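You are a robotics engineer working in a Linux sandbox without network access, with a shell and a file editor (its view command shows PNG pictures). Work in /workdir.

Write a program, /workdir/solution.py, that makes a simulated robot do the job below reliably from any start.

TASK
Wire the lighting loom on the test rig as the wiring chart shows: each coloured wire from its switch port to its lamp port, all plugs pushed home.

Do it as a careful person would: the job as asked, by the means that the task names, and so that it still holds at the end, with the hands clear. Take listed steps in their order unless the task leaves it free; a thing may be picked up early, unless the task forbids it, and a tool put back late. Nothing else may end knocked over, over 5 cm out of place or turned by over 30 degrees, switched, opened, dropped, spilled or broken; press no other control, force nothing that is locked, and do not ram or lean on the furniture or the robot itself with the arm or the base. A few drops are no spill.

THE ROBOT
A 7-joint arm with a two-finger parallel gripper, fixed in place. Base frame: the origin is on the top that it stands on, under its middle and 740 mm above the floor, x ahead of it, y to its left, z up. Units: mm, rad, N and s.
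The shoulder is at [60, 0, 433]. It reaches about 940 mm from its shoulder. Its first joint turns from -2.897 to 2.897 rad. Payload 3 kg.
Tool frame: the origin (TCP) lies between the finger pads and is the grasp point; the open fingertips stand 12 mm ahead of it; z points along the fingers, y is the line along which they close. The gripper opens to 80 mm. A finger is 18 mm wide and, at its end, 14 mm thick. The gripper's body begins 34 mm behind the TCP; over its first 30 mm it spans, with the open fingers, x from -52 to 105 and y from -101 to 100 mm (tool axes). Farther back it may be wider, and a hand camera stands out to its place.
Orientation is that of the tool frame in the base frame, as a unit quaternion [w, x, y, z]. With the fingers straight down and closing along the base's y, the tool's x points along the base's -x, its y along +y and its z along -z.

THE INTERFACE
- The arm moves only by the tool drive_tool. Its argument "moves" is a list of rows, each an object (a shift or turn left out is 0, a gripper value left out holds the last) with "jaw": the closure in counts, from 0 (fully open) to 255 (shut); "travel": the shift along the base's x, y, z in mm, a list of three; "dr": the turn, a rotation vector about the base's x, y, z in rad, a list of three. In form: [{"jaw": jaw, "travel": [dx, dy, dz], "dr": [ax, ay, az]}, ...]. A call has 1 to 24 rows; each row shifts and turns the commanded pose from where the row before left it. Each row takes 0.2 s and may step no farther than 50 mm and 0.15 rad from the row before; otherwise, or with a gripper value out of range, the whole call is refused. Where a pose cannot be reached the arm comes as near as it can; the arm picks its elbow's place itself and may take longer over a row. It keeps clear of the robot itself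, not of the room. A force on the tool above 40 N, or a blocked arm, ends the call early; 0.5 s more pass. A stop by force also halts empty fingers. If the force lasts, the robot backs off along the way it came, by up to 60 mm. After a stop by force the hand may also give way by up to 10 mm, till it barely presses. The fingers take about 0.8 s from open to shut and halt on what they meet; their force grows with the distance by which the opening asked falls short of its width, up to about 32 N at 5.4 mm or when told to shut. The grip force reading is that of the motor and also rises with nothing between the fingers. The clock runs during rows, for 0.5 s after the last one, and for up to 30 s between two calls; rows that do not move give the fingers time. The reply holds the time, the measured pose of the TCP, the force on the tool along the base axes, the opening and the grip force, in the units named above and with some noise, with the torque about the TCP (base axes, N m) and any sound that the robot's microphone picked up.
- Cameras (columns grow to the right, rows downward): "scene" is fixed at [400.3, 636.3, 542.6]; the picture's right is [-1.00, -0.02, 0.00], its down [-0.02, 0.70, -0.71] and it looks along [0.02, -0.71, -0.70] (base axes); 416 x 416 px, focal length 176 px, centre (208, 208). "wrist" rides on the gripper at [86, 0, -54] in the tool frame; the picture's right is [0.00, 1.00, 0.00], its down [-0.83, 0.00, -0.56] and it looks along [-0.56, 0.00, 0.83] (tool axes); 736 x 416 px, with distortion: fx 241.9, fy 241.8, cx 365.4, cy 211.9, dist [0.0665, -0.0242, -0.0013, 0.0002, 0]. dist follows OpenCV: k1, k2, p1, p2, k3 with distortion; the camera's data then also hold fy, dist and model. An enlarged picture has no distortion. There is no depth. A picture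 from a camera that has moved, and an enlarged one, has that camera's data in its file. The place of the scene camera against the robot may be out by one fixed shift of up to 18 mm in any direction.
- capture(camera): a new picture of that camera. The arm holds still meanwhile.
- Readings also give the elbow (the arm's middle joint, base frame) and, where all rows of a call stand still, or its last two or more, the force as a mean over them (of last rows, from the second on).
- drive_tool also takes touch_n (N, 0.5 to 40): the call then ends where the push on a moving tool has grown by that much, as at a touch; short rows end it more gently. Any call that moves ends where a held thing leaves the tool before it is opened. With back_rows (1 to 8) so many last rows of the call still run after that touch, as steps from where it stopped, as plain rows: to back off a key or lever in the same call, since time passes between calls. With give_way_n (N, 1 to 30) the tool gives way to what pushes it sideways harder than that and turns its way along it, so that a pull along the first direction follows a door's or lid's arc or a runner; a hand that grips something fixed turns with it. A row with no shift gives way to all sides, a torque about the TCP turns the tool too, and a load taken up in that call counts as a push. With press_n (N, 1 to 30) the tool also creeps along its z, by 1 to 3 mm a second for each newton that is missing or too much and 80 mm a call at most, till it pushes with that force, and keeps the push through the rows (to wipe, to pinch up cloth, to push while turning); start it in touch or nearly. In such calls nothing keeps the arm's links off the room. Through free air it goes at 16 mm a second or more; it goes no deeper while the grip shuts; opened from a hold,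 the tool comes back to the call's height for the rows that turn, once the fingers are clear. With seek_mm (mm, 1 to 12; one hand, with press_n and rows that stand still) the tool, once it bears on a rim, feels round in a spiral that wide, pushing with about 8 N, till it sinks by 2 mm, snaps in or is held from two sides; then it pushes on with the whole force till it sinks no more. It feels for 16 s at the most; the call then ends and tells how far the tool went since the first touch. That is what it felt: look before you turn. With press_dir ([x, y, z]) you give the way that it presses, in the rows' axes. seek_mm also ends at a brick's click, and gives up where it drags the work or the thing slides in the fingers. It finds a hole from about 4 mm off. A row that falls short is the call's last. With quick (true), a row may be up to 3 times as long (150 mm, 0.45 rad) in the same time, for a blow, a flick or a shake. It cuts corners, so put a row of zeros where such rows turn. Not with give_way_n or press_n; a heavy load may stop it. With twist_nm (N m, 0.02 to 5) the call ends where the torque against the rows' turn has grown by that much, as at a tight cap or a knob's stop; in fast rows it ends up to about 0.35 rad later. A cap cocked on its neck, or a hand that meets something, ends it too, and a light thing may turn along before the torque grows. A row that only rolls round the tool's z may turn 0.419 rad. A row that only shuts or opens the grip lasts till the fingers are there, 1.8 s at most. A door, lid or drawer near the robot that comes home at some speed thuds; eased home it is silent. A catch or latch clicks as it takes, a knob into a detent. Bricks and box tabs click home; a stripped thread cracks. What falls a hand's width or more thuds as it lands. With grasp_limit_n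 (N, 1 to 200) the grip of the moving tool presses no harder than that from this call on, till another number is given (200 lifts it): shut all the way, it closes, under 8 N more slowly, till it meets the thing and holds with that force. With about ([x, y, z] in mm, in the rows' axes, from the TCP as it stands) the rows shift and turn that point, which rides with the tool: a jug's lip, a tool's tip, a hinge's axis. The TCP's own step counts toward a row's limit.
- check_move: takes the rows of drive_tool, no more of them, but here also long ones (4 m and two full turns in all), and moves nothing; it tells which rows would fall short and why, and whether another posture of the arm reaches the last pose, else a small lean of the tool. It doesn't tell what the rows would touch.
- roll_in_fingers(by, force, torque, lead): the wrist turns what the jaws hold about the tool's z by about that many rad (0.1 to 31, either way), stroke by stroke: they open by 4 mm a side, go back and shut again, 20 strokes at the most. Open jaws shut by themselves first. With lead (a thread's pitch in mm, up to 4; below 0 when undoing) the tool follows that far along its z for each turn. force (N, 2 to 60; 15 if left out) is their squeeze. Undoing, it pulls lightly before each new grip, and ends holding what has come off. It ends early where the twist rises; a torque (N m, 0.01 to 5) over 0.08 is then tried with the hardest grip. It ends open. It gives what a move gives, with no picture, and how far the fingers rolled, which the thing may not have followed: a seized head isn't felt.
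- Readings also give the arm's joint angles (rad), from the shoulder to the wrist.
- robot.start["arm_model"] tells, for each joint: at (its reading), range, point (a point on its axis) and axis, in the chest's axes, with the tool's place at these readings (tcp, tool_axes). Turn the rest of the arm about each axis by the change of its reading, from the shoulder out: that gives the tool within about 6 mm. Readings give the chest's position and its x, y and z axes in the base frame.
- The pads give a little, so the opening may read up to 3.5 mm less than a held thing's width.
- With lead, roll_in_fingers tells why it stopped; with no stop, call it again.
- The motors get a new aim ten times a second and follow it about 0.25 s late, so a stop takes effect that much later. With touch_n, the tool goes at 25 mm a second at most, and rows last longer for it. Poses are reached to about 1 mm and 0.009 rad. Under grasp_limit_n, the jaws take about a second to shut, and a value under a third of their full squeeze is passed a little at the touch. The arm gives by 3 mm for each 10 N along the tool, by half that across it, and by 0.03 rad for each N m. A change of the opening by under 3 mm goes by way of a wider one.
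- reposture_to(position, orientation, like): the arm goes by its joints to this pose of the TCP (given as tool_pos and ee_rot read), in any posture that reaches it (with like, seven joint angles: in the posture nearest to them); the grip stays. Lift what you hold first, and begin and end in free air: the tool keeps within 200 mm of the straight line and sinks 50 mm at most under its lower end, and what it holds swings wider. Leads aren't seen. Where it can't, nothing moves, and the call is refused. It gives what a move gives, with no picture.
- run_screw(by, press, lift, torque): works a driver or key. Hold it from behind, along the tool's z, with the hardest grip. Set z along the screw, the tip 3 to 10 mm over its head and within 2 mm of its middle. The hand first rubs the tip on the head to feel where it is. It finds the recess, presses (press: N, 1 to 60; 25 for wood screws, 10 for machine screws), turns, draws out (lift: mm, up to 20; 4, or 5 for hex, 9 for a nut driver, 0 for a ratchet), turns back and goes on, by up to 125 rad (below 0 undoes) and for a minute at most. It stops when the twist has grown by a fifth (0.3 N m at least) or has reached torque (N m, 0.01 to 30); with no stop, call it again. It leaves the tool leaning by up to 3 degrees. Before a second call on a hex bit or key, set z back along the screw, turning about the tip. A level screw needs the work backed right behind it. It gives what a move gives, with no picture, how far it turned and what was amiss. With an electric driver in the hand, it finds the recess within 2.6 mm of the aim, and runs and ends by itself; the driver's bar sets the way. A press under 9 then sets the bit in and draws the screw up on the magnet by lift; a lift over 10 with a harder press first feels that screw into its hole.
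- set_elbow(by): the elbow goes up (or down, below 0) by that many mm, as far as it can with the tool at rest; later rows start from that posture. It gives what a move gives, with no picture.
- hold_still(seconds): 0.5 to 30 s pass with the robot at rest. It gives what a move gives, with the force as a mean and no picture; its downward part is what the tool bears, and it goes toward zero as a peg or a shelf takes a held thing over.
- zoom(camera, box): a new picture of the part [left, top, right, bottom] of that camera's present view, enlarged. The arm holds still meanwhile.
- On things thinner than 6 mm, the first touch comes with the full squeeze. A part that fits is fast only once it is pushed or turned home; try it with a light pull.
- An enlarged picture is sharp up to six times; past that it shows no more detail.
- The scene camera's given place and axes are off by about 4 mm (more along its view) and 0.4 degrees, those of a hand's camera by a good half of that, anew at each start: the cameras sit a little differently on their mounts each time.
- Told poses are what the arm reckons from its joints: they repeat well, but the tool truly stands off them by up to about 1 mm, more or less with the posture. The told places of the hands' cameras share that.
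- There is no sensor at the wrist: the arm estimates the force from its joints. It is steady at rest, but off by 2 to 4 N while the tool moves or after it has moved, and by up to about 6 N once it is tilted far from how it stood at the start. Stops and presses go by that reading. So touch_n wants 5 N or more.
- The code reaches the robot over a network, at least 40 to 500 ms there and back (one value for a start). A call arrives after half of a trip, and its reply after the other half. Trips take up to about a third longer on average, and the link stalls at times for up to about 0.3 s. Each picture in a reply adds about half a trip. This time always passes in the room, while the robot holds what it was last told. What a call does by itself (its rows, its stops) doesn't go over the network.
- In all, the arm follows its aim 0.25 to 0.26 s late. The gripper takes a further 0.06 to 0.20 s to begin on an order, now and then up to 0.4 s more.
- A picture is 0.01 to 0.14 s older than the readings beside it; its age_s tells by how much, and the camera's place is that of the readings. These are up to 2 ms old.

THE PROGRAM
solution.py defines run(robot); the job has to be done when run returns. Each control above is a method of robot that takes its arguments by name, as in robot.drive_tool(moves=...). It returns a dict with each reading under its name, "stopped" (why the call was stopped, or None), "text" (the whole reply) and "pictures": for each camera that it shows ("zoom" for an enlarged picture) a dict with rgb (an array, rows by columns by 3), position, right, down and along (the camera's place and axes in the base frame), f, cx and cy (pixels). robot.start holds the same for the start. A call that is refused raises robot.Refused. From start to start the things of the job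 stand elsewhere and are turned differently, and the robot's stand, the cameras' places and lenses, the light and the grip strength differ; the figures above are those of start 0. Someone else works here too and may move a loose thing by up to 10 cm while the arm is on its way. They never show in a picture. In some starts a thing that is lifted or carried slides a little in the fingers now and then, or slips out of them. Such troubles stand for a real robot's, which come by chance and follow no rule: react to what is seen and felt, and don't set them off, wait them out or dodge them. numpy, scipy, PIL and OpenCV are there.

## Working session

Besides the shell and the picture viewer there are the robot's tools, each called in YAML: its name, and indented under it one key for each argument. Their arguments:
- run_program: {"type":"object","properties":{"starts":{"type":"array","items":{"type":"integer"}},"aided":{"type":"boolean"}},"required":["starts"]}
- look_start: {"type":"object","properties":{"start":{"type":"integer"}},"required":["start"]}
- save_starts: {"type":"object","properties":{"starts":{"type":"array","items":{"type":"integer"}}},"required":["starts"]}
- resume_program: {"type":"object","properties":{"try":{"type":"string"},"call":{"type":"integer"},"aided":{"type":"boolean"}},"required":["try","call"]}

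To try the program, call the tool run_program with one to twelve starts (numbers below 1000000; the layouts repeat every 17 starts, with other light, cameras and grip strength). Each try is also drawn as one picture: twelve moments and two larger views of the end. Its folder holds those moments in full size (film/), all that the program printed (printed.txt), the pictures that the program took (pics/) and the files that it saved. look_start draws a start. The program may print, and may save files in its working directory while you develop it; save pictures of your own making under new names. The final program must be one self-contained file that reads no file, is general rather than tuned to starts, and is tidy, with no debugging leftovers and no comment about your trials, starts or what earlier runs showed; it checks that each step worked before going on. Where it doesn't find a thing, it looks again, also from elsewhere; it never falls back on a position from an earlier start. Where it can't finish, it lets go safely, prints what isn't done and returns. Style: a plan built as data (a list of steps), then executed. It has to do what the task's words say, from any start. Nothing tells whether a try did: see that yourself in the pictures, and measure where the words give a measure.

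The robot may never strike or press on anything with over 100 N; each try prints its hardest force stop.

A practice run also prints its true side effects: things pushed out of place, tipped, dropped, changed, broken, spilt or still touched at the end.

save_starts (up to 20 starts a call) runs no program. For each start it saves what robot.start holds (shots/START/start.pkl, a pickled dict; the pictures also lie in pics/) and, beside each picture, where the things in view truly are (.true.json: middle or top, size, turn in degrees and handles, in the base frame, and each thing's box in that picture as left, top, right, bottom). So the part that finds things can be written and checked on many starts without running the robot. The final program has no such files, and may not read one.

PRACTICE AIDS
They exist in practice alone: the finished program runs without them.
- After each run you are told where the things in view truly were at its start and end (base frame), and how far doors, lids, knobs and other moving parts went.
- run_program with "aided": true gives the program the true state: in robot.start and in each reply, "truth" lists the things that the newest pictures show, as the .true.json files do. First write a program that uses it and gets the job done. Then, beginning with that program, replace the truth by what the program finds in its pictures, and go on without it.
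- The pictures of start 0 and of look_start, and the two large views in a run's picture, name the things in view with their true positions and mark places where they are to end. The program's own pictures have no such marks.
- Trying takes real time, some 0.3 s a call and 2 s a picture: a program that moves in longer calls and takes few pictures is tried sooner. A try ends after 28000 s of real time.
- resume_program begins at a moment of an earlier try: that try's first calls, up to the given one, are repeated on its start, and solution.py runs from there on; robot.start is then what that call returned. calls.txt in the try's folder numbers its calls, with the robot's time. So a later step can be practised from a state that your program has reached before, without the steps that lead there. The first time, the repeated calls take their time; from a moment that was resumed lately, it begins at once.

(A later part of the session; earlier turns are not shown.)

View /tmp/a.png

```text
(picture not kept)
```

```bash
cd /workdir; wc -l src/*.py; cat src/a_base.py src/g_grips.py
```

```text
  191 src/a_base.py
   65 src/b_rig.py
   76 src/c_ports.py
   56 src/d_colours.py
  208 src/e_plugs.py
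   76 src/f_chart.py
  229 src/g_grips.py
  171 src/h_arm.py
  377 src/j_work.py
   90 src/k_plan.py
 1539 total
"""Wires the lighting loom on the test rig as its chart shows.

Most of the work is done in the rig's frame: the origin lies on the bench under switch port 4,
x points into the rig, y to the left of someone who faces it, z up.
"""
import itertools
from collections import Counter, namedtuple

import cv2
import numpy as np
from scipy import ndimage
from scipy.optimize import least_squares, linear_sum_assignment
from scipy.spatial.transform import Rotation

UP = np.array([0.0, 0.0, 1.0])

# The rig: where each port lies along its front, in mm.
PORTS = {
    "HEADLAMP: HIGH": 280, "HEADLAMP: LOW": 240, "HEADLAMP: EARTH": 200,
    **{f"SWITCH {n}": 160 - 40 * n for n in range(1, 8)},
    "TAIL LAMP: TAIL": -195, "TAIL LAMP: STOP": -235,
    "INDICATOR: LEFT": -305, "INDICATOR: RIGHT": -345,
}
PORT_Z = 40.0
RIG_TOP = 80.0
BENCH_DEPTH = 340.0


class Trouble(Exception):
    """A step did not have the effect that it should have had."""


# ---------------------------------------------------------------- geometry

def wrap(angle):
    return (angle + np.pi) % (2 * np.pi) - np.pi


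def unit(vectors):
    return vectors / (np.linalg.norm(vectors, axis=-1, keepdims=True) + 1e-9)


def turn(rotvec):
    return Rotation.from_rotvec(rotvec).as_matrix()


def ahead(heading):
    return np.array([np.cos(heading), np.sin(heading), 0.0])


def aside(heading):
    return np.array([-np.sin(heading), np.cos(heading), 0.0])


def tool_axes(heading, lean):
    """Fingers down and leaning toward the heading, with the camera behind them."""
    z = ahead(heading) * np.sin(lean) - UP * np.cos(lean)
    y = aside(heading)
    return np.column_stack([np.cross(y, z), y, z])


def lattice(*ranges):
    return np.stack(np.meshgrid(*ranges, indexing="ij"), -1).astype(float)


class Frame:
    """A place and axes; local coordinates go out by to_world and come in by to_local."""

    def __init__(self, origin, axes):
        self.origin, self.axes = np.array(origin, float), np.array(axes, float)

    @classmethod
    def level(cls, x, y, heading):
        return cls([x, y, 0.0], turn(UP * heading))

    @classmethod
    def of_tool(cls, reply):
        return cls(reply["tool_pos"], Rotation.from_quat(np.roll(reply["ee_rot"], -1)).as_matrix())

    def to_world(self, points):
        return np.asarray(points, float) @ self.axes.T + self.origin

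    def to_local(self, points):
        return (np.asarray(points, float) - self.origin) @ self.axes

    def carry(self, inner):
        return Frame(self.to_world(inner.origin), self.axes @ inner.axes)

    def relate(self, other):
        return Frame(self.to_local(other.origin), self.axes.T @ other.axes)

    def inverse(self):
        return self.relate(Frame.level(0, 0, 0))


def hand_pose(x, y, z, heading=0.0, lean=0.0):
    return Frame([x, y, z], tool_axes(heading, lean))


def at_height(pose, z):
    return Frame([*pose.origin[:2], z], pose.axes)


def shifted(pose, shift):
    return Frame(pose.origin + shift, pose.axes)


def port_place(port):
    return np.array([0.0, PORTS[port], PORT_Z])


# ---------------------------------------------------------------- pictures

def sample(image, pixels, outside=0.0):
    """The image's values at an array of (column, row) places."""
    flat = np.asarray(pixels, np.float32).reshape(-1, 2)
    padded = np.pad(flat, ((0, -len(flat) % 1024), (0, 0))).reshape(-1, 1024, 2)
    values = cv2.remap(image, padded, None, cv2.INTER_LINEAR, borderValue=(outside,) * 4)
    return values.reshape((-1,) + image.shape[2:])[:len(flat)].reshape(np.shape(pixels)[:-1] + image.shape[2:])


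class View:
    """One picture with its camera."""

    def __init__(self, picture):
        self.rgb = np.asarray(picture["rgb"], np.float32)
        axes = np.column_stack([picture["right"], picture["down"], picture["along"]])
        self.camera = Frame(picture["position"], Rotation.from_matrix(axes).as_matrix())
        self.focal = np.array([picture["f"], picture.get("fy") or picture["f"]], float)
        self.centre = np.array([picture["cx"], picture["cy"]], float) - 0.5
        self.dist = picture.get("dist")
        self.base = None
        self.tool = None
        self.opening = None
        self.maps = None
        self.cover = None

    def project(self, points):
        local = self.camera.to_local(points)
        depth = np.maximum(local[..., 2], 1e-3)
        x, y = local[..., 0] / depth, local[..., 1] / depth
        r2 = x * x + y * y
        if self.dist is not None:
            k1, k2, p1, p2, k3 = self.dist
            r = np.minimum(r2, 3.3)
            gain = 1 + r * (k1 + r * (k2 + r * k3))
            x, y = (x * gain + 2 * p1 * x * y + p2 * (r + 2 * x * x),
                    y * gain + 2 * p2 * x * y + p1 * (r + 2 * y * y))
        pixels = np.stack([x, y], -1) * self.focal + self.centre
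        return np.where((r2 < 4.0)[..., None], pixels, -1000.0)

    def inside(self, pixels, margin=1):
        size = np.array(self.rgb.shape[1::-1])
        return np.all((pixels >= margin) & (pixels <= size - 1 - margin), -1)

    def rays(self, pixels):
        flat = (np.asarray(pixels, float) - self.centre) / self.focal
        if self.dist is not None:
            straight = cv2.undistortPoints(flat.reshape(-1, 1, 2), np.eye(3), np.asarray(self.dist, float))
            flat = straight.reshape(flat.shape)
        return unit(np.concatenate([flat, np.ones_like(flat[..., :1])], -1)) @ self.camera.axes.T

    def on_level(self, pixels, z):
        """Where the rays through the pixels reach the height z."""
        rays = self.rays(pixels)
        return self.camera.origin + rays * (z - self.camera.origin[2]) / np.minimum(rays[..., 2:], -1e-3)

    def behind_fingers(self, points):
        """Which points the fingers or the gripper's body hide from the hand's camera."""
        if self.tool is None:
            return np.zeros(np.shape(points)[:-1], bool)
        eye = self.tool.to_local(self.camera.origin)
        ray = self.tool.to_local(points) - eye
        hidden = np.zeros(ray.shape[:-1], bool)
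        for x in (11.0, 0.0, -11.0):
            share = (x - eye[0]) / np.minimum(ray[..., 0], -1e-3)
            y = np.abs(eye[1] + share * ray[..., 1]) - self.opening / 2
            z = eye[2] + share * ray[..., 2]
            finger = (z < 13.5) & (y > -1.5) & (y < 17 + np.clip(-z, 0, 30) * 0.5)
            hidden |= (share < 1) & (finger | (z < -31))
        return hidden

    def shows(self, points):
        return self.inside(self.project(points)) & ~self.behind_fingers(points)


def tones(rgb):
    """Log brightness, redness and yellowness: shade changes only the first."""
    r, g, b = np.moveaxis(np.log(np.asarray(rgb, np.float32) + 6.0), -1, 0)
    return np.stack([(r + g + b) / 3, r - g, (r + g) / 2 - b], -1)

# ---------------------------------------------------------------- choosing a grip

LEAN = 0.3                  # keeps the gripper's body off the tall lamps when the plug is home
LEAST_LEANS = {port: 0.0 if "SWITCH" in port else 0.1 if "INDICATOR" in port else LEAN for port in PORTS}
HEADINGS = (-1.1, 2.6)      # the headings to which the wrist turns without a change of posture
FINGER = 14.0               # a finger's thickness
WIRE_LENGTH = 520.0

# For each kind of grip: the fingertips' height over the bench, the TCP's over what is gripped, the fingertips'
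# over it before they go down, how far short they may stop, and the price of each mm of wire under them.
Heights = namedtuple("Heights", "tips tcp hover short price")
GRIP_HEIGHTS = {
    "leaning": Heights(1.2, 7.5, 7.0, 1.6, 3.0),
    "upright": Heights(1.2, 7.5, 7.0, 3.3, 1.2),
    "shallow": Heights(4.3, 10.5, 7.0, 1.2, 1.0),
    "wire": Heights(0.3, 2.0, 4.5, 1.4, 3.0),
}

# The hand's corners in the tool's frame: its body, the camera and what stands opposite, the fingertips.
HAND = np.vstack([corners.reshape(-1, 3) for corners in (
    lattice([-18, 18], [-100, 100], [-34]), lattice([-27, 27], [-100, 100], [-60]),
    lattice([-52, 105], [-45, 45], [-56]), lattice([-9, 9], [-27, 27], [12]))])

Grip = namedtuple("Grip", "around kind cost pose over heading lean gap entry slide")


def tip_drop(lean):
    """How far the fingertips reach below the TCP."""
    return 12 * np.cos(lean) + 9 * abs(np.sin(lean))


def overlap(beads, places, heading, lean, half_width, front=9.5):
    """By how much each bead reaches into the space that the fingers pass on their way down or up."""
    offset = beads.points - places[..., None, :]
    along, across = offset @ ahead(heading), np.abs(offset @ aside(heading))
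    front, rear = front + 10 * np.sin(lean), 9.5 + offset[..., 2] * np.tan(lean)
    return beads.radii + np.minimum(np.minimum(front - along, rear + along), half_width - across)


def ploughing(points, start, ends):
    """How far the fingers push any of the points along, on a level way from the start to each of the ends."""
    ways = (ends - start)[:, :2]
    along, across = np.split(np.vstack([unit(ways), unit(ways)[:, ::-1] * [1, -1]]) @ (points - start)[:, :2].T, 2)
    lengths = np.linalg.norm(ways, axis=1, keepdims=True)
    return (np.minimum(lengths + 18 - along, lengths) * (along > 0) * (np.abs(across) < 18)).max(1, initial=0)


class Surroundings:
    """A loose plug for a port, with its twin and the wires round it; wiring lists the filled ports of each wire."""

    def __init__(self, plug, port, twins, beads, views, wiring, arm):
        beads = beads.with_plugs(twins)
        self.plug, self.twins, self.beads, self.views, self.arm = plug, twins, beads, views, arm
        self.least_lean = LEAST_LEANS[port]
        self.rigid = lattice(np.arange(-46, 0, 8), [PORTS[port] for port in sum(wiring, [])], [PORT_Z]).reshape(-1, 3)
        self.spans = np.reshape([list(map(port_place, ports)) for ports in wiring if len(ports) == 2], (-1, 2, 3))
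        along, across, above = plug.frame.to_local(beads.points).T
        self.own = beads.colours == plug.colour
        body = self.own & (along > -48) & (along < 6) & (np.abs(across) < 5) & (np.abs(above) < 10)
        pin = np.isin(beads.colours, ["black", "white"]) & (np.abs(along - 7) < 9) & (np.abs(across) < 3) & (above < 6)
        heap = (beads.colours == "heap") & (along > -44) & (along < 14) & (np.abs(across) < 9)
        self.itself = body | pin | heap
        self.trailing = self.own & (along < 0) & (np.abs(across) < 5 - 0.08 * along)

    def hand_fits(self, places, axes, gap):
        """At which of the places the hand is within reach and keeps off the rig and the plugs in it."""
        x, y, z = np.moveaxis((self.rigid - places[..., None, :]) @ axes, -1, 0)
        body = (np.abs(x) < 27) & (np.abs(y) < 107) & (z < -27.5)
        fingers = (np.abs(x) < 15) & (np.abs(y) < gap / 2 + FINGER + 2 - 0.5 * z)
        clear = ~(body | fingers).any(-1) & (places[..., 0] + (HAND @ axes[0]).max() < -4)
        return clear & (self.arm.overreach(Frame(places, axes)) < 0) & ~self.arm.cramped(Frame(places, axes))

    def way_in(self, near, over, heading, lean, pin_ahead):
        """The nearest offset at which the fingers and the pin pass between the raised wires, and its cost."""
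        span = np.arange(-52, 53, 4)
        offsets = lattice(span, span, [0]).reshape(-1, 3)
        costs = 0.05 * np.linalg.norm(offsets, axis=1)
        tops = self.beads.points[:, 2] + self.beads.radii
        parts = (over[2] - tip_drop(lean), FINGER, 9.5, 20), (9, 5, pin_ahead, 6 * (pin_ahead > 0))
        for lowest, half_width, front, price in parts:
            depth = overlap(self.beads.only(near & (tops > lowest)), over + offsets, heading, lean, half_width, front)
            costs += price * ramp(depth.max(1, initial=-9), -5, 1)
        costs[~self.hand_fits(over + offsets, tool_axes(heading, lean), 0)] = np.inf
        return offsets[costs.argmin()], costs.min()

    def way_out(self, grip, correction):
        """The poses that bring the plug out from under the wires, with its pin kept low where there is room."""
        places = np.array([correction, correction if grip.entry is None else grip.entry]) + grip.over.origin + 3 * UP
        upright = tool_axes(grip.heading, 0)
        dip = grip.kind == "leaning" and grip.entry is not None and self.hand_fits(places, upright, 11).all()
        return [Frame(place, upright if dip else grip.pose.axes) for place in places]

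    def spreading(self, grip):
        """A pose past the grip and a wider gap, which bend the brushed wires clear of the fingers."""
        for past, wider in ((12, 24), (6, 24), (0, 24), (6, 12), (0, 12)):
            pose = shifted(grip.over, -past * unit(grip.entry))
            if self.hand_fits(pose.origin, pose.axes, grip.gap + wider):
                return pose, grip.gap + wider
        return grip.over, grip.gap

    def grip(self, kind, cost, target, heading, lean, gap, others, slide=0 * UP):
        """The grip, with the cost of whatever is in the fingers' way added; None where the hand does not fit."""
        heights, axes = GRIP_HEIGHTS[kind], tool_axes(heading, lean)
        place = np.r_[target[:2], max(tip_drop(lean) + heights.tips, target[2] + heights.tcp)]
        if not HEADINGS[0] <= heading <= HEADINGS[1] or not self.hand_fits(place, axes, gap):
            return None
        hover = target[2] + heights.hover
        over = np.r_[place[:2], hover + tip_drop(lean)]
        near = others & (np.linalg.norm(self.beads.points - place, axis=1) < 90)
        beads = self.beads.only(near)
        along, across, _ = ((beads.points - place) @ turn(UP * heading)).T
        z, depth = beads.points[:, 2], overlap(beads, place, heading, lean, gap / 2 + FINGER)
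        tips = place[2] - tip_drop(lean) + np.clip(along + 6, 0, 18) * np.sin(lean)
        pliant = (beads.radii < 3) & (np.abs(across) > PLUG_RADIUS)
        rise = np.maximum(np.where(pliant, 4.5, z + beads.radii) - tips, 0)
        pinched = (np.abs(across) < gap / 2 - 1) & (z > tips)
        hindrance = np.where(rise > 5, 25, rise * heights.price + 5 * pinched + 0.25 * (z - 3))
        cost += (hindrance * ramp(depth, -2.5, 0.5) * ramp(-z, -hover - 5, -hover - 1)).max(initial=0)
        pin_ahead = (self.plug.at(PIN) - place) @ ahead(heading) * (kind == "leaning")
        over_pin = (overlap(beads, place, heading, lean, 5, pin_ahead) > -3) & (z > 7) & (along > 0) & (pin_ahead > 0)
        entry = None
        if (over_pin | (depth > -4) & (z > hover)).any():
            entry, detour = self.way_in(near & ~self.trailing, over, heading, lean, pin_ahead)
            cost += 0.5 + detour
        return Grip(self, kind, cost, Frame(place, axes), Frame(over, axes), heading, lean, gap, entry, slide)

    def plug_grips(self):
        """Grips on the plug's body: leaning, to take it to its port, or otherwise, to shift it first."""
        plug = self.plug
        leans = np.unique(np.clip(np.array([LEAN, self.least_lean]) + plug.pitch, 0.0, 0.36))[::-1]
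        kinds = [*(("leaning", 1.5 * rank, 0, lean) for rank, lean in enumerate(leans)),
                 ("upright", 4, 0, 0.0), ("upright", 5, np.pi, 0.0), ("upright", 6, 0, -0.5),
                 ("shallow", 4.5, 0, 0.0), ("shallow", 5.5, np.pi, 0.0)]
        skews = (0, 0.15, -0.15, 0.3, -0.3, 0.45, -0.45, 0.7, -0.7)
        for (kind, cost, flip, lean), skew in itertools.product(kinds, skews):
            heading = wrap(plug.heading + skew + flip)
            alongs = (-21, -17) if kind == "leaning" else (-18, -10, -2)
            for along, (slack, shift) in itertools.product(alongs, ((9, 0), (5, 0), (9, 2), (9, -2))):
                extra = 0.15 * (along - alongs[0]) + 5 * abs(skew) + 0.3 * (slack < 9) + 0.2 * abs(shift)
                yield self.grip(kind, cost + extra, plug.at(along) + shift * aside(heading), heading, lean,
                                2 * PLUG_RADIUS + slack + 24 * abs(skew), ~self.itself)

    def sliding_grips(self):
        """Grips that come down ahead of the plug and slide back along it, pushing away what lies beside it."""
        plug = self.plug
        if plug.at(-5)[2] < PLUG_RADIUS + 3:
            kinds = ("upright", 9, 0.0), ("upright", 9.5, LEAN), ("shallow", 10, 0.0)
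            for (kind, cost, lean), along, skew in itertools.product(kinds, (10, 18, 26), (0, 0.2, -0.2)):
                way = (along + 10) * ahead(plug.heading)
                yield self.grip(kind, cost + 0.05 * along + 5 * abs(skew), plug.at(-10) + way, plug.heading + skew,
                                lean, 2 * PLUG_RADIUS + 6 + 24 * abs(skew), ~self.itself, -way)

    def wire_path(self):
        """Points along the wire from the plug's tail on, bridging what other wires hide."""
        wire = self.beads.points[self.own & (self.beads.radii < 3) & ~self.itself]
        path, course = [self.plug.at(-42)], -ahead(self.plug.heading)
        for _ in range(18):
            wire = wire[np.linalg.norm((wire - path[-1])[:, :2], axis=1) > 8]
            steps = (wire - path[-1]) * [1, 1, 0]
            climbs = np.maximum(np.abs(wire[:, 2] - path[-1][2]) - 3, 0)
            costs = np.linalg.norm(steps, axis=1) + 13 * (1 - unit(steps) @ course) + 1.5 * climbs
            if costs.min(initial=np.inf) > 34:
                break
            path.append(wire[np.linalg.norm(wire - wire[costs.argmin()], axis=1) < 3.5].mean(0))
            course = unit(0.5 * course + unit((path[-1] - path[-2]) * [1, 1, 0]))

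    def wire_grips(self):
        """Grips on the wire behind the plug, to draw the plug out of a crowd or away from the rig."""
        path = self.wire_path()
        for before, point, after in zip(path, path[1:], path[2:]):
            course = unit(before - after)
            itself = self.own & (np.linalg.norm(np.cross(self.beads.points - point, course)[:, 2:], axis=1) < 5)
            cost = 7 + 0.025 * np.linalg.norm(point - path[0]) + 0.2 * max(point[2] - 15, 0)
            cost += 15 * ramp(girth(self.views, point, course), 4.0, 4.9)
            for flip, lean, skew in itertools.product((0, np.pi), (0.0, 0.35, -0.5), (0, 0.4, -0.4)):
                heading = wrap(np.arctan2(course[1], course[0]) + flip + skew)
                yield self.grip("wire", cost + 10 * abs(lean) + 8 * abs(skew) + 0.3 * flip, point, heading, lean,
                                12 + 18 * abs(skew), ~itself | (self.beads.radii > 3))

    def grips(self):
        return [grip for grip in (*self.plug_grips(), *self.sliding_grips(), *self.wire_grips()) if grip is not None]

    def held_by(self, grip, tool):
        """The plug's pose in the tool's frame, once the fingers have squared it and its wire has straightened."""
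        plug = self.plug
        way = (plug.nose - tool.origin) * [1, 1, 0]
        heading = grip.heading + np.pi * (way @ ahead(grip.heading) < 0)
        nose = np.r_[(tool.origin + np.linalg.norm(way) * ahead(heading))[:2], plug.nose[2]]
        return tool.relate(plug._replace(nose=nose, heading=heading).frame)

    def strain(self, start, ends):
        """How much nearer to taut a plugged wire gets if it is drawn along from the start to each of the ends."""
        before, after = (np.linalg.norm(at[..., None, None, :] - self.spans, axis=-1).sum(-1) for at in (start, ends))
        return ((after - np.maximum(before, WIRE_LENGTH - 80)) * (before < WIRE_LENGTH)).max(1, initial=0)

    def free_place(self, grip, held):
        """A pose of the hand that lays the held plug, turned toward the rig, where there is room beside it."""
        by_wire = grip.kind == "wire"
        pointing = np.arctan2(*grip.pose.carry(held).axes[1::-1, 0])
        swing = np.clip(pointing, -0.8, 0.8) if by_wire else pointing
        heading = np.clip(grip.heading - swing, -0.6, 2.9)
        axes, pointing = tool_axes(heading, grip.lean), pointing + heading - grip.heading
        span = np.arange(-96, 97, 4)
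        start = self.plug.at(-15)
        middles = np.clip(start + lattice(span, span[6:-6], [0]).reshape(-1, 3), [-260, -280, 0], [-75, 300, 0])
        middles[:, 2] = PLUG_RADIUS + 2
        places = middles - axes @ held.to_world([-15, 0, 0])
        places[:, 2] = np.maximum(places[:, 2], tip_drop(grip.lean) + 5)
        others = self.beads.only(~self.itself & ~self.trailing)
        offset = np.abs(others.points - middles[:, None])
        crowding = others.radii + np.minimum(34 - offset[..., 0], 30 - offset[..., 1])
        costs = (crowding * np.where(others.points[:, 2] < 17, 1.0, 0.25)).max(1, initial=0)
        costs += 0.07 * np.linalg.norm(middles - start, axis=1)
        raised = self.beads.points[~self.itself & ~self.trailing & (self.beads.points[:, 2] > 12)]
        costs += 0.4 * np.maximum(ploughing(raised, self.way_out(grip, 0 * UP)[-1].origin, places) - 10, 0)
        costs += 0.12 * self.strain(grip.pose.origin, places)
        for twin in self.twins:
            before, after = twin.frame.to_local(start)[1], twin.frame.to_local(middles)[:, 1]
            costs += 12 * ramp(-np.sign(before) * after, -30, 0) * (not by_wire)
        if by_wire:
            pull = places - grip.pose.origin
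            costs += 0.4 * np.maximum(pull @ ahead(pointing) + 30, 0) + 0.1 * np.abs(pull @ aside(pointing))
        for leeway in ([5, 10, 8], [-5, -8, 8]):
            costs += 30 * ~self.hand_fits(middles + leeway, tool_axes(0.7 * pointing, self.least_lean + 0.03), 20)
        costs[~self.hand_fits(places, axes, 20)] = np.inf
        return Frame(places[costs.argmin()], axes) if costs.min() < np.inf else shifted(grip.pose, [-60, 0, 4])
```

```bash
cd /workdir; cat src/h_arm.py src/k_plan.py
```

```text
# ---------------------------------------------------------------- the arm

WRIST_OFFSET, WRIST_HEIGHT = 88.0, 207.0     # from the tool's axis and from the TCP
UPPER_ARM, FOREARM, FULL_STRETCH = 326.6, 392.8, 712.0
BACK_BEND = 0.35                             # how far the forearm may lean out over the tool's axis
READY = hand_pose(-160, 0, 180)
SOFT_GRIP, FULL_GRIP = 7, 200


def jaw_counts(gap):
    return int(np.clip(round(255 * (1 - gap / 80)), 0, 255))


class Arm:
    """The robot's controls, in the rig's frame."""

    def __init__(self, robot):
        self.robot = robot
        self.reply = robot.start
        self.rig = Frame.level(0, 0, 0)
        self.mount = Frame.level(0, 0, 0)
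        self.order = Frame.of_tool(robot.start)
        self.tool_from_camera = View(robot.start["pictures"]["wrist"]).camera.relate(self.order)
        self.shoulder = np.add(robot.start["chest position"], robot.start["arm_model"]["point"][0])
        self.heard = Counter()

    @property
    def tool(self):
        return self.rig.relate(Frame.of_tool(self.reply))

    @property
    def aim(self):
        return self.rig.relate(self.order)

    @property
    def force(self):
        return np.array(self.reply["ft_force"]) @ self.rig.axes

    @property
    def opening(self):
        return self.reply["opening"]

    def wrist_to_shoulder(self, pose):
        """How far the shoulder would be from the wrist, across the tool's axis and back along it."""
        x, y, z = np.moveaxis(pose.to_local(self.rig.to_local(self.shoulder)), -1, 0)
        return np.hypot(x, y) - WRIST_OFFSET, -z - WRIST_HEIGHT

    def overreach(self, pose):
        """By how much the wrist would be too far from the shoulder, in mm."""
        return np.hypot(*self.wrist_to_shoulder(pose)) - FULL_STRETCH

    def cramped(self, pose):
        """Whether the pose is so near the robot that the wrist would have to bend past its stop."""
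        across, back = self.wrist_to_shoulder(pose)
        span = np.hypot(across, back)
        at_wrist = np.arccos(np.minimum((span ** 2 + FOREARM ** 2 - UPPER_ARM ** 2) / (2 * span * FOREARM), 1))
        return at_wrist - np.arctan2(across, back) > BACK_BEND

    def rows_to(self, poses, step, swing):
        """Rows through the poses, rounded so that the rounding does not add up."""
        rows, last = [], self.order
        for pose in map(self.rig.carry, poses):
            shift = pose.origin - last.origin
            twist = Rotation.from_matrix(pose.axes @ last.axes.T).as_rotvec()
            shares = np.linspace(0, 1, int(max(np.linalg.norm(shift) / step, np.linalg.norm(twist) / swing)) + 2)
            shifts, twists = (np.diff(np.outer(shares, whole).round(digits), axis=0).round(digits).tolist()
                              for whole, digits in ((shift, 1), (twist, 3)))
            rows += [{"travel": travel, "dr": dr} for travel, dr in zip(shifts, twists)]
            last = pose
        return rows

    def reaches(self, *poses):
        try:
            return "short" not in self.robot.check_move(moves=self.rows_to(poses, 1000.0, 4.0))["text"]
        except self.robot.Refused:
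            return False

    def note(self, reply):
        """Keeps the reply and counts its sounds: a plug snaps as it comes home, and pops as it comes out."""
        self.reply = reply
        self.heard.update({sound: str(reply.get("heard")).count(sound) for sound in ("snap", "pop")})

    def drive(self, rows, **options):
        self.note(self.robot.drive_tool(moves=rows, **options))
        if self.reply["stopped"] or self.reply.get("heard"): log("   !", brief(self.reply["stopped"]), self.reply.get("heard"), self.tool.origin, self.force)  #dbg
        return not self.reply["stopped"]

    def move(self, *poses, step=35.0, swing=None, gap=None, rest=0, **options):
        """Drives through the poses; tells whether it got to the last one without a stop."""
        rows = self.rows_to(poses, step, swing or min(0.12, step / 150)) + [{"travel": [0, 0, 0]}] * rest
        if gap is not None:
            rows[0]["jaw"] = jaw_counts(gap)
        for first in range(0, len(rows), 24):
            if not self.drive(rows[first:first + 24], **options):
                self.order = Frame.of_tool(self.reply)
                return False
        self.order = self.rig.carry(poses[-1])
        if rest > 1:
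            self.order = Frame.of_tool(self.reply)
        return True

    def arrives(self, *poses, **options):
        """A move through free air; tells whether the arm could follow it to its end."""
        if not self.move(*poses, **options):
            raise Trouble("the hand was stopped on its way")
        if np.linalg.norm(self.tool.origin - poses[-1].origin) < 5:
            return True
        log("  SHORT", poses[-1].origin, self.tool.origin, np.array(self.reply["joint angles"]))  #dbg
        self.order = Frame.of_tool(self.reply)
        return False

    def go(self, *poses, **options):
        if not self.arrives(*poses, **options):
            raise Trouble("the hand did not get where it was sent")

    def swing_to(self, pose):
        """Goes by the joints to a pose high over the bench, with the elbow up and the wrist not turned over."""
        goal = self.rig.carry(pose)
        bearing = np.arctan2(*(goal.origin - self.shoulder)[1::-1])
        self.note(self.robot.reposture_to(
            position=goal.origin.tolist(), like=[float(bearing), 0.4, 0, 2.3, 0, 0.5, 1.0],
            orientation=np.roll(Rotation.from_matrix(goal.axes).as_quat(), 1).tolist()))
        self.order = Frame.of_tool(self.reply)

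    def keep_posture(self):
        """Undoes a turned-over shoulder, which swings the elbow toward the wall, or wrist, which costs reach."""
        _, bend, twist, _, wrist, *_ = self.reply["joint angles"]
        if abs(twist) > 1.3 or abs(wrist) > 1.9:
            log("  STRAIGHTEN", np.array(self.reply["joint angles"]))  #dbg
            self.move(at_height(self.aim, max(self.aim.origin[2], 120)), shifted(READY, [0, -60, 20]))
            self.swing_to(READY)
        elif abs(twist) > 0.4 and bend < 0.3:
            self.note(self.robot.set_elbow(by=100))
            self.order = Frame.of_tool(self.reply)

    def feel_for_hole(self):
        self.drive([{"travel": [0, 0, 0]}] * 3, press_n=18, seek_mm=6, press_dir=self.rig.axes[:, 0].tolist())
        self.order = Frame.of_tool(self.reply)

    def set_gap(self, gap, limit=FULL_GRIP):
        for _ in range(2):
            if self.drive([{"jaw": jaw_counts(gap)}], grasp_limit_n=limit):
                return
            self.order = Frame.of_tool(self.reply)

    def shut(self, gap=0.0):
        """Closes the fingers slowly till they meet something, then squeezes."""
        self.set_gap(gap, SOFT_GRIP)
        log("  soft", self.opening, self.force)  #dbg
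        self.set_gap(gap)

    def view(self, reply, name):
        view = View(reply["pictures"][name])
        view.base, view.camera = self.rig.inverse(), self.rig.relate(view.camera)
        view.tool, view.opening = view.camera.carry(self.tool_from_camera), self.opening
        view.camera = view.camera.carry(self.mount)
        keep(view, name)  #dbg
        return view

    def look(self):
        return self.view(self.robot.capture(camera="wrist"), "wrist")

    def look_closely(self, points):
        """An enlarged picture of the points."""
        wide = View(self.robot.start["pictures"]["wrist"])
        wide.camera = self.tool.carry(self.tool_from_camera.relate(self.mount))
        pixels = np.clip(wide.project(points), 0, wide.rgb.shape[1::-1]).reshape(-1, 2)
        box = [int(edge) for edge in (*pixels.min(0), *pixels.max(0))]
        return self.view(self.robot.zoom(camera="wrist", box=box), "zoom")


# ---------------------------------------------------------------- the plan

Step = namedtuple("Step", "title action arguments tries")

PREPARATION = [
    Step("locate the rig", Fitter.locate_rig, (), 3),
    Step("read the chart", Fitter.read_chart, (), 2),
    Step("find the plugs", Fitter.survey, (), 1),
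]
CHECK = Step("check the ports", Fitter.check_ports, (), 1)
PARK = Step("take the hand clear", Fitter.park, (), 2)
ROUNDS = 3


def dragging(first, second):
    """How likely a wire with the first plugs is to drag one with the second plugs up against the rig."""
    lines = [np.vstack([plug.at(np.arange(-230, 1, 10)) for plug in plugs])[:, :2] for plugs in (first, second)]
    distance = np.linalg.norm(lines[0][:, None] - lines[1], axis=-1).min()
    lead = max(plug.nose[0] for plug in second) - max(plug.nose[0] for plug in first)
    return ramp(-distance, -40, -20) * ramp(lead, -5, 50)


def awkwardness(fitter, colour, port):
    """Low for a wire's end to do first: the one with a short way, close to the rig and within easy reach."""
    if not fitter.loose[colour]:
        return 0.0
    plug = fitter.plug_for(colour, port)
    x, y, _ = plug.at(-21)
    too_far = fitter.arm.overreach(hand_pose(x, y, 15, plug.heading + 0.45, LEAN)) > 0
    if too_far or fitter.arm.cramped(hand_pose(x, y, 14, plug.heading - 0.45, LEAST_LEANS[port])):
        return 1000 + abs(y)
    return abs(PORTS[port] - y) - 300 * ramp(plug.nose[0], -55, -25)


def hindrance(fitter, first, second):
    """How much harder the second wire's plugs are to get at once the first wire is moved and plugged in."""
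    if not fitter.loose[first] or not fitter.loose[second]:
        return 0.0
    total = 8 * dragging(fitter.loose[first], fitter.loose[second])
    for port, plug in itertools.product(fitter.open_ports(first), fitter.loose[second]):
        start, goal = fitter.plug_for(first, port).nose[1], PORTS[port]
        x, y, _ = plug.at(-15)
        way = np.sign(goal - start)
        beneath = 1 - ramp(abs(goal - y), 25, 45)
        swept = ramp(way * (y - start), -30, 0) * ramp(way * (goal - y), -40, 60)
        total += beneath * (0.7 + 2.5 * ramp(x, -80, -50))
        total += swept * 1.5 * (1 + ramp(-x, 100, 150) + ramp(x, -70, -45))
    return total


def wiring_plan(fitter):
    """A step for each open port, with the wires in an order that buries none of them under several others."""
    colours = [colour for colour in fitter.chart if fitter.open_ports(colour)]
    costs = {pair: hindrance(fitter, *pair) for pair in itertools.permutations(colours, 2)}

    def burial(order):
        return sum(sum(costs[earlier, colour] for earlier in order[:k]) ** 2 for k, colour in enumerate(order))

    plan = []
    for colour in min(itertools.permutations(colours), key=burial):
        ports = sorted(fitter.open_ports(colour), key=lambda port: awkwardness(fitter, colour, port))
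        plan += [Step(f"plug the {colour} wire into {port}", Fitter.connect, (colour, port), 5) for port in ports]
    return plan + [CHECK]


def execute(fitter, step):
    """Tries a step as often as it allows, checking the ports whenever a plug was heard to come out."""
    for _ in range(step.tries):
        worked = attempt(fitter, step.title, step.action, *step.arguments)
        if fitter.arm.heard["pop"]:
            attempt(fitter, CHECK.title, CHECK.action)
        if worked:
            return True
    return False


def run(robot):
    fitter = Fitter(robot)
    if not all(execute(fitter, step) for step in PREPARATION):
        print("Not done: no wire is plugged in.")
        return
    for _ in range(ROUNDS):
        for step in wiring_plan(fitter):
            if fitter.arm.reply["t"] > 1400 and step is not CHECK: continue  #dbg
            execute(fitter, step)
        if len(fitter.filled) == len(PORTS):
            break
    execute(fitter, PARK)
    undone = [f"{colour} to {port}" for colour in fitter.chart for port in fitter.open_ports(colour)]
    print(f"Not done: {', '.join(undone)}." if undone else "All seven wires are plugged in as the chart shows.")
```

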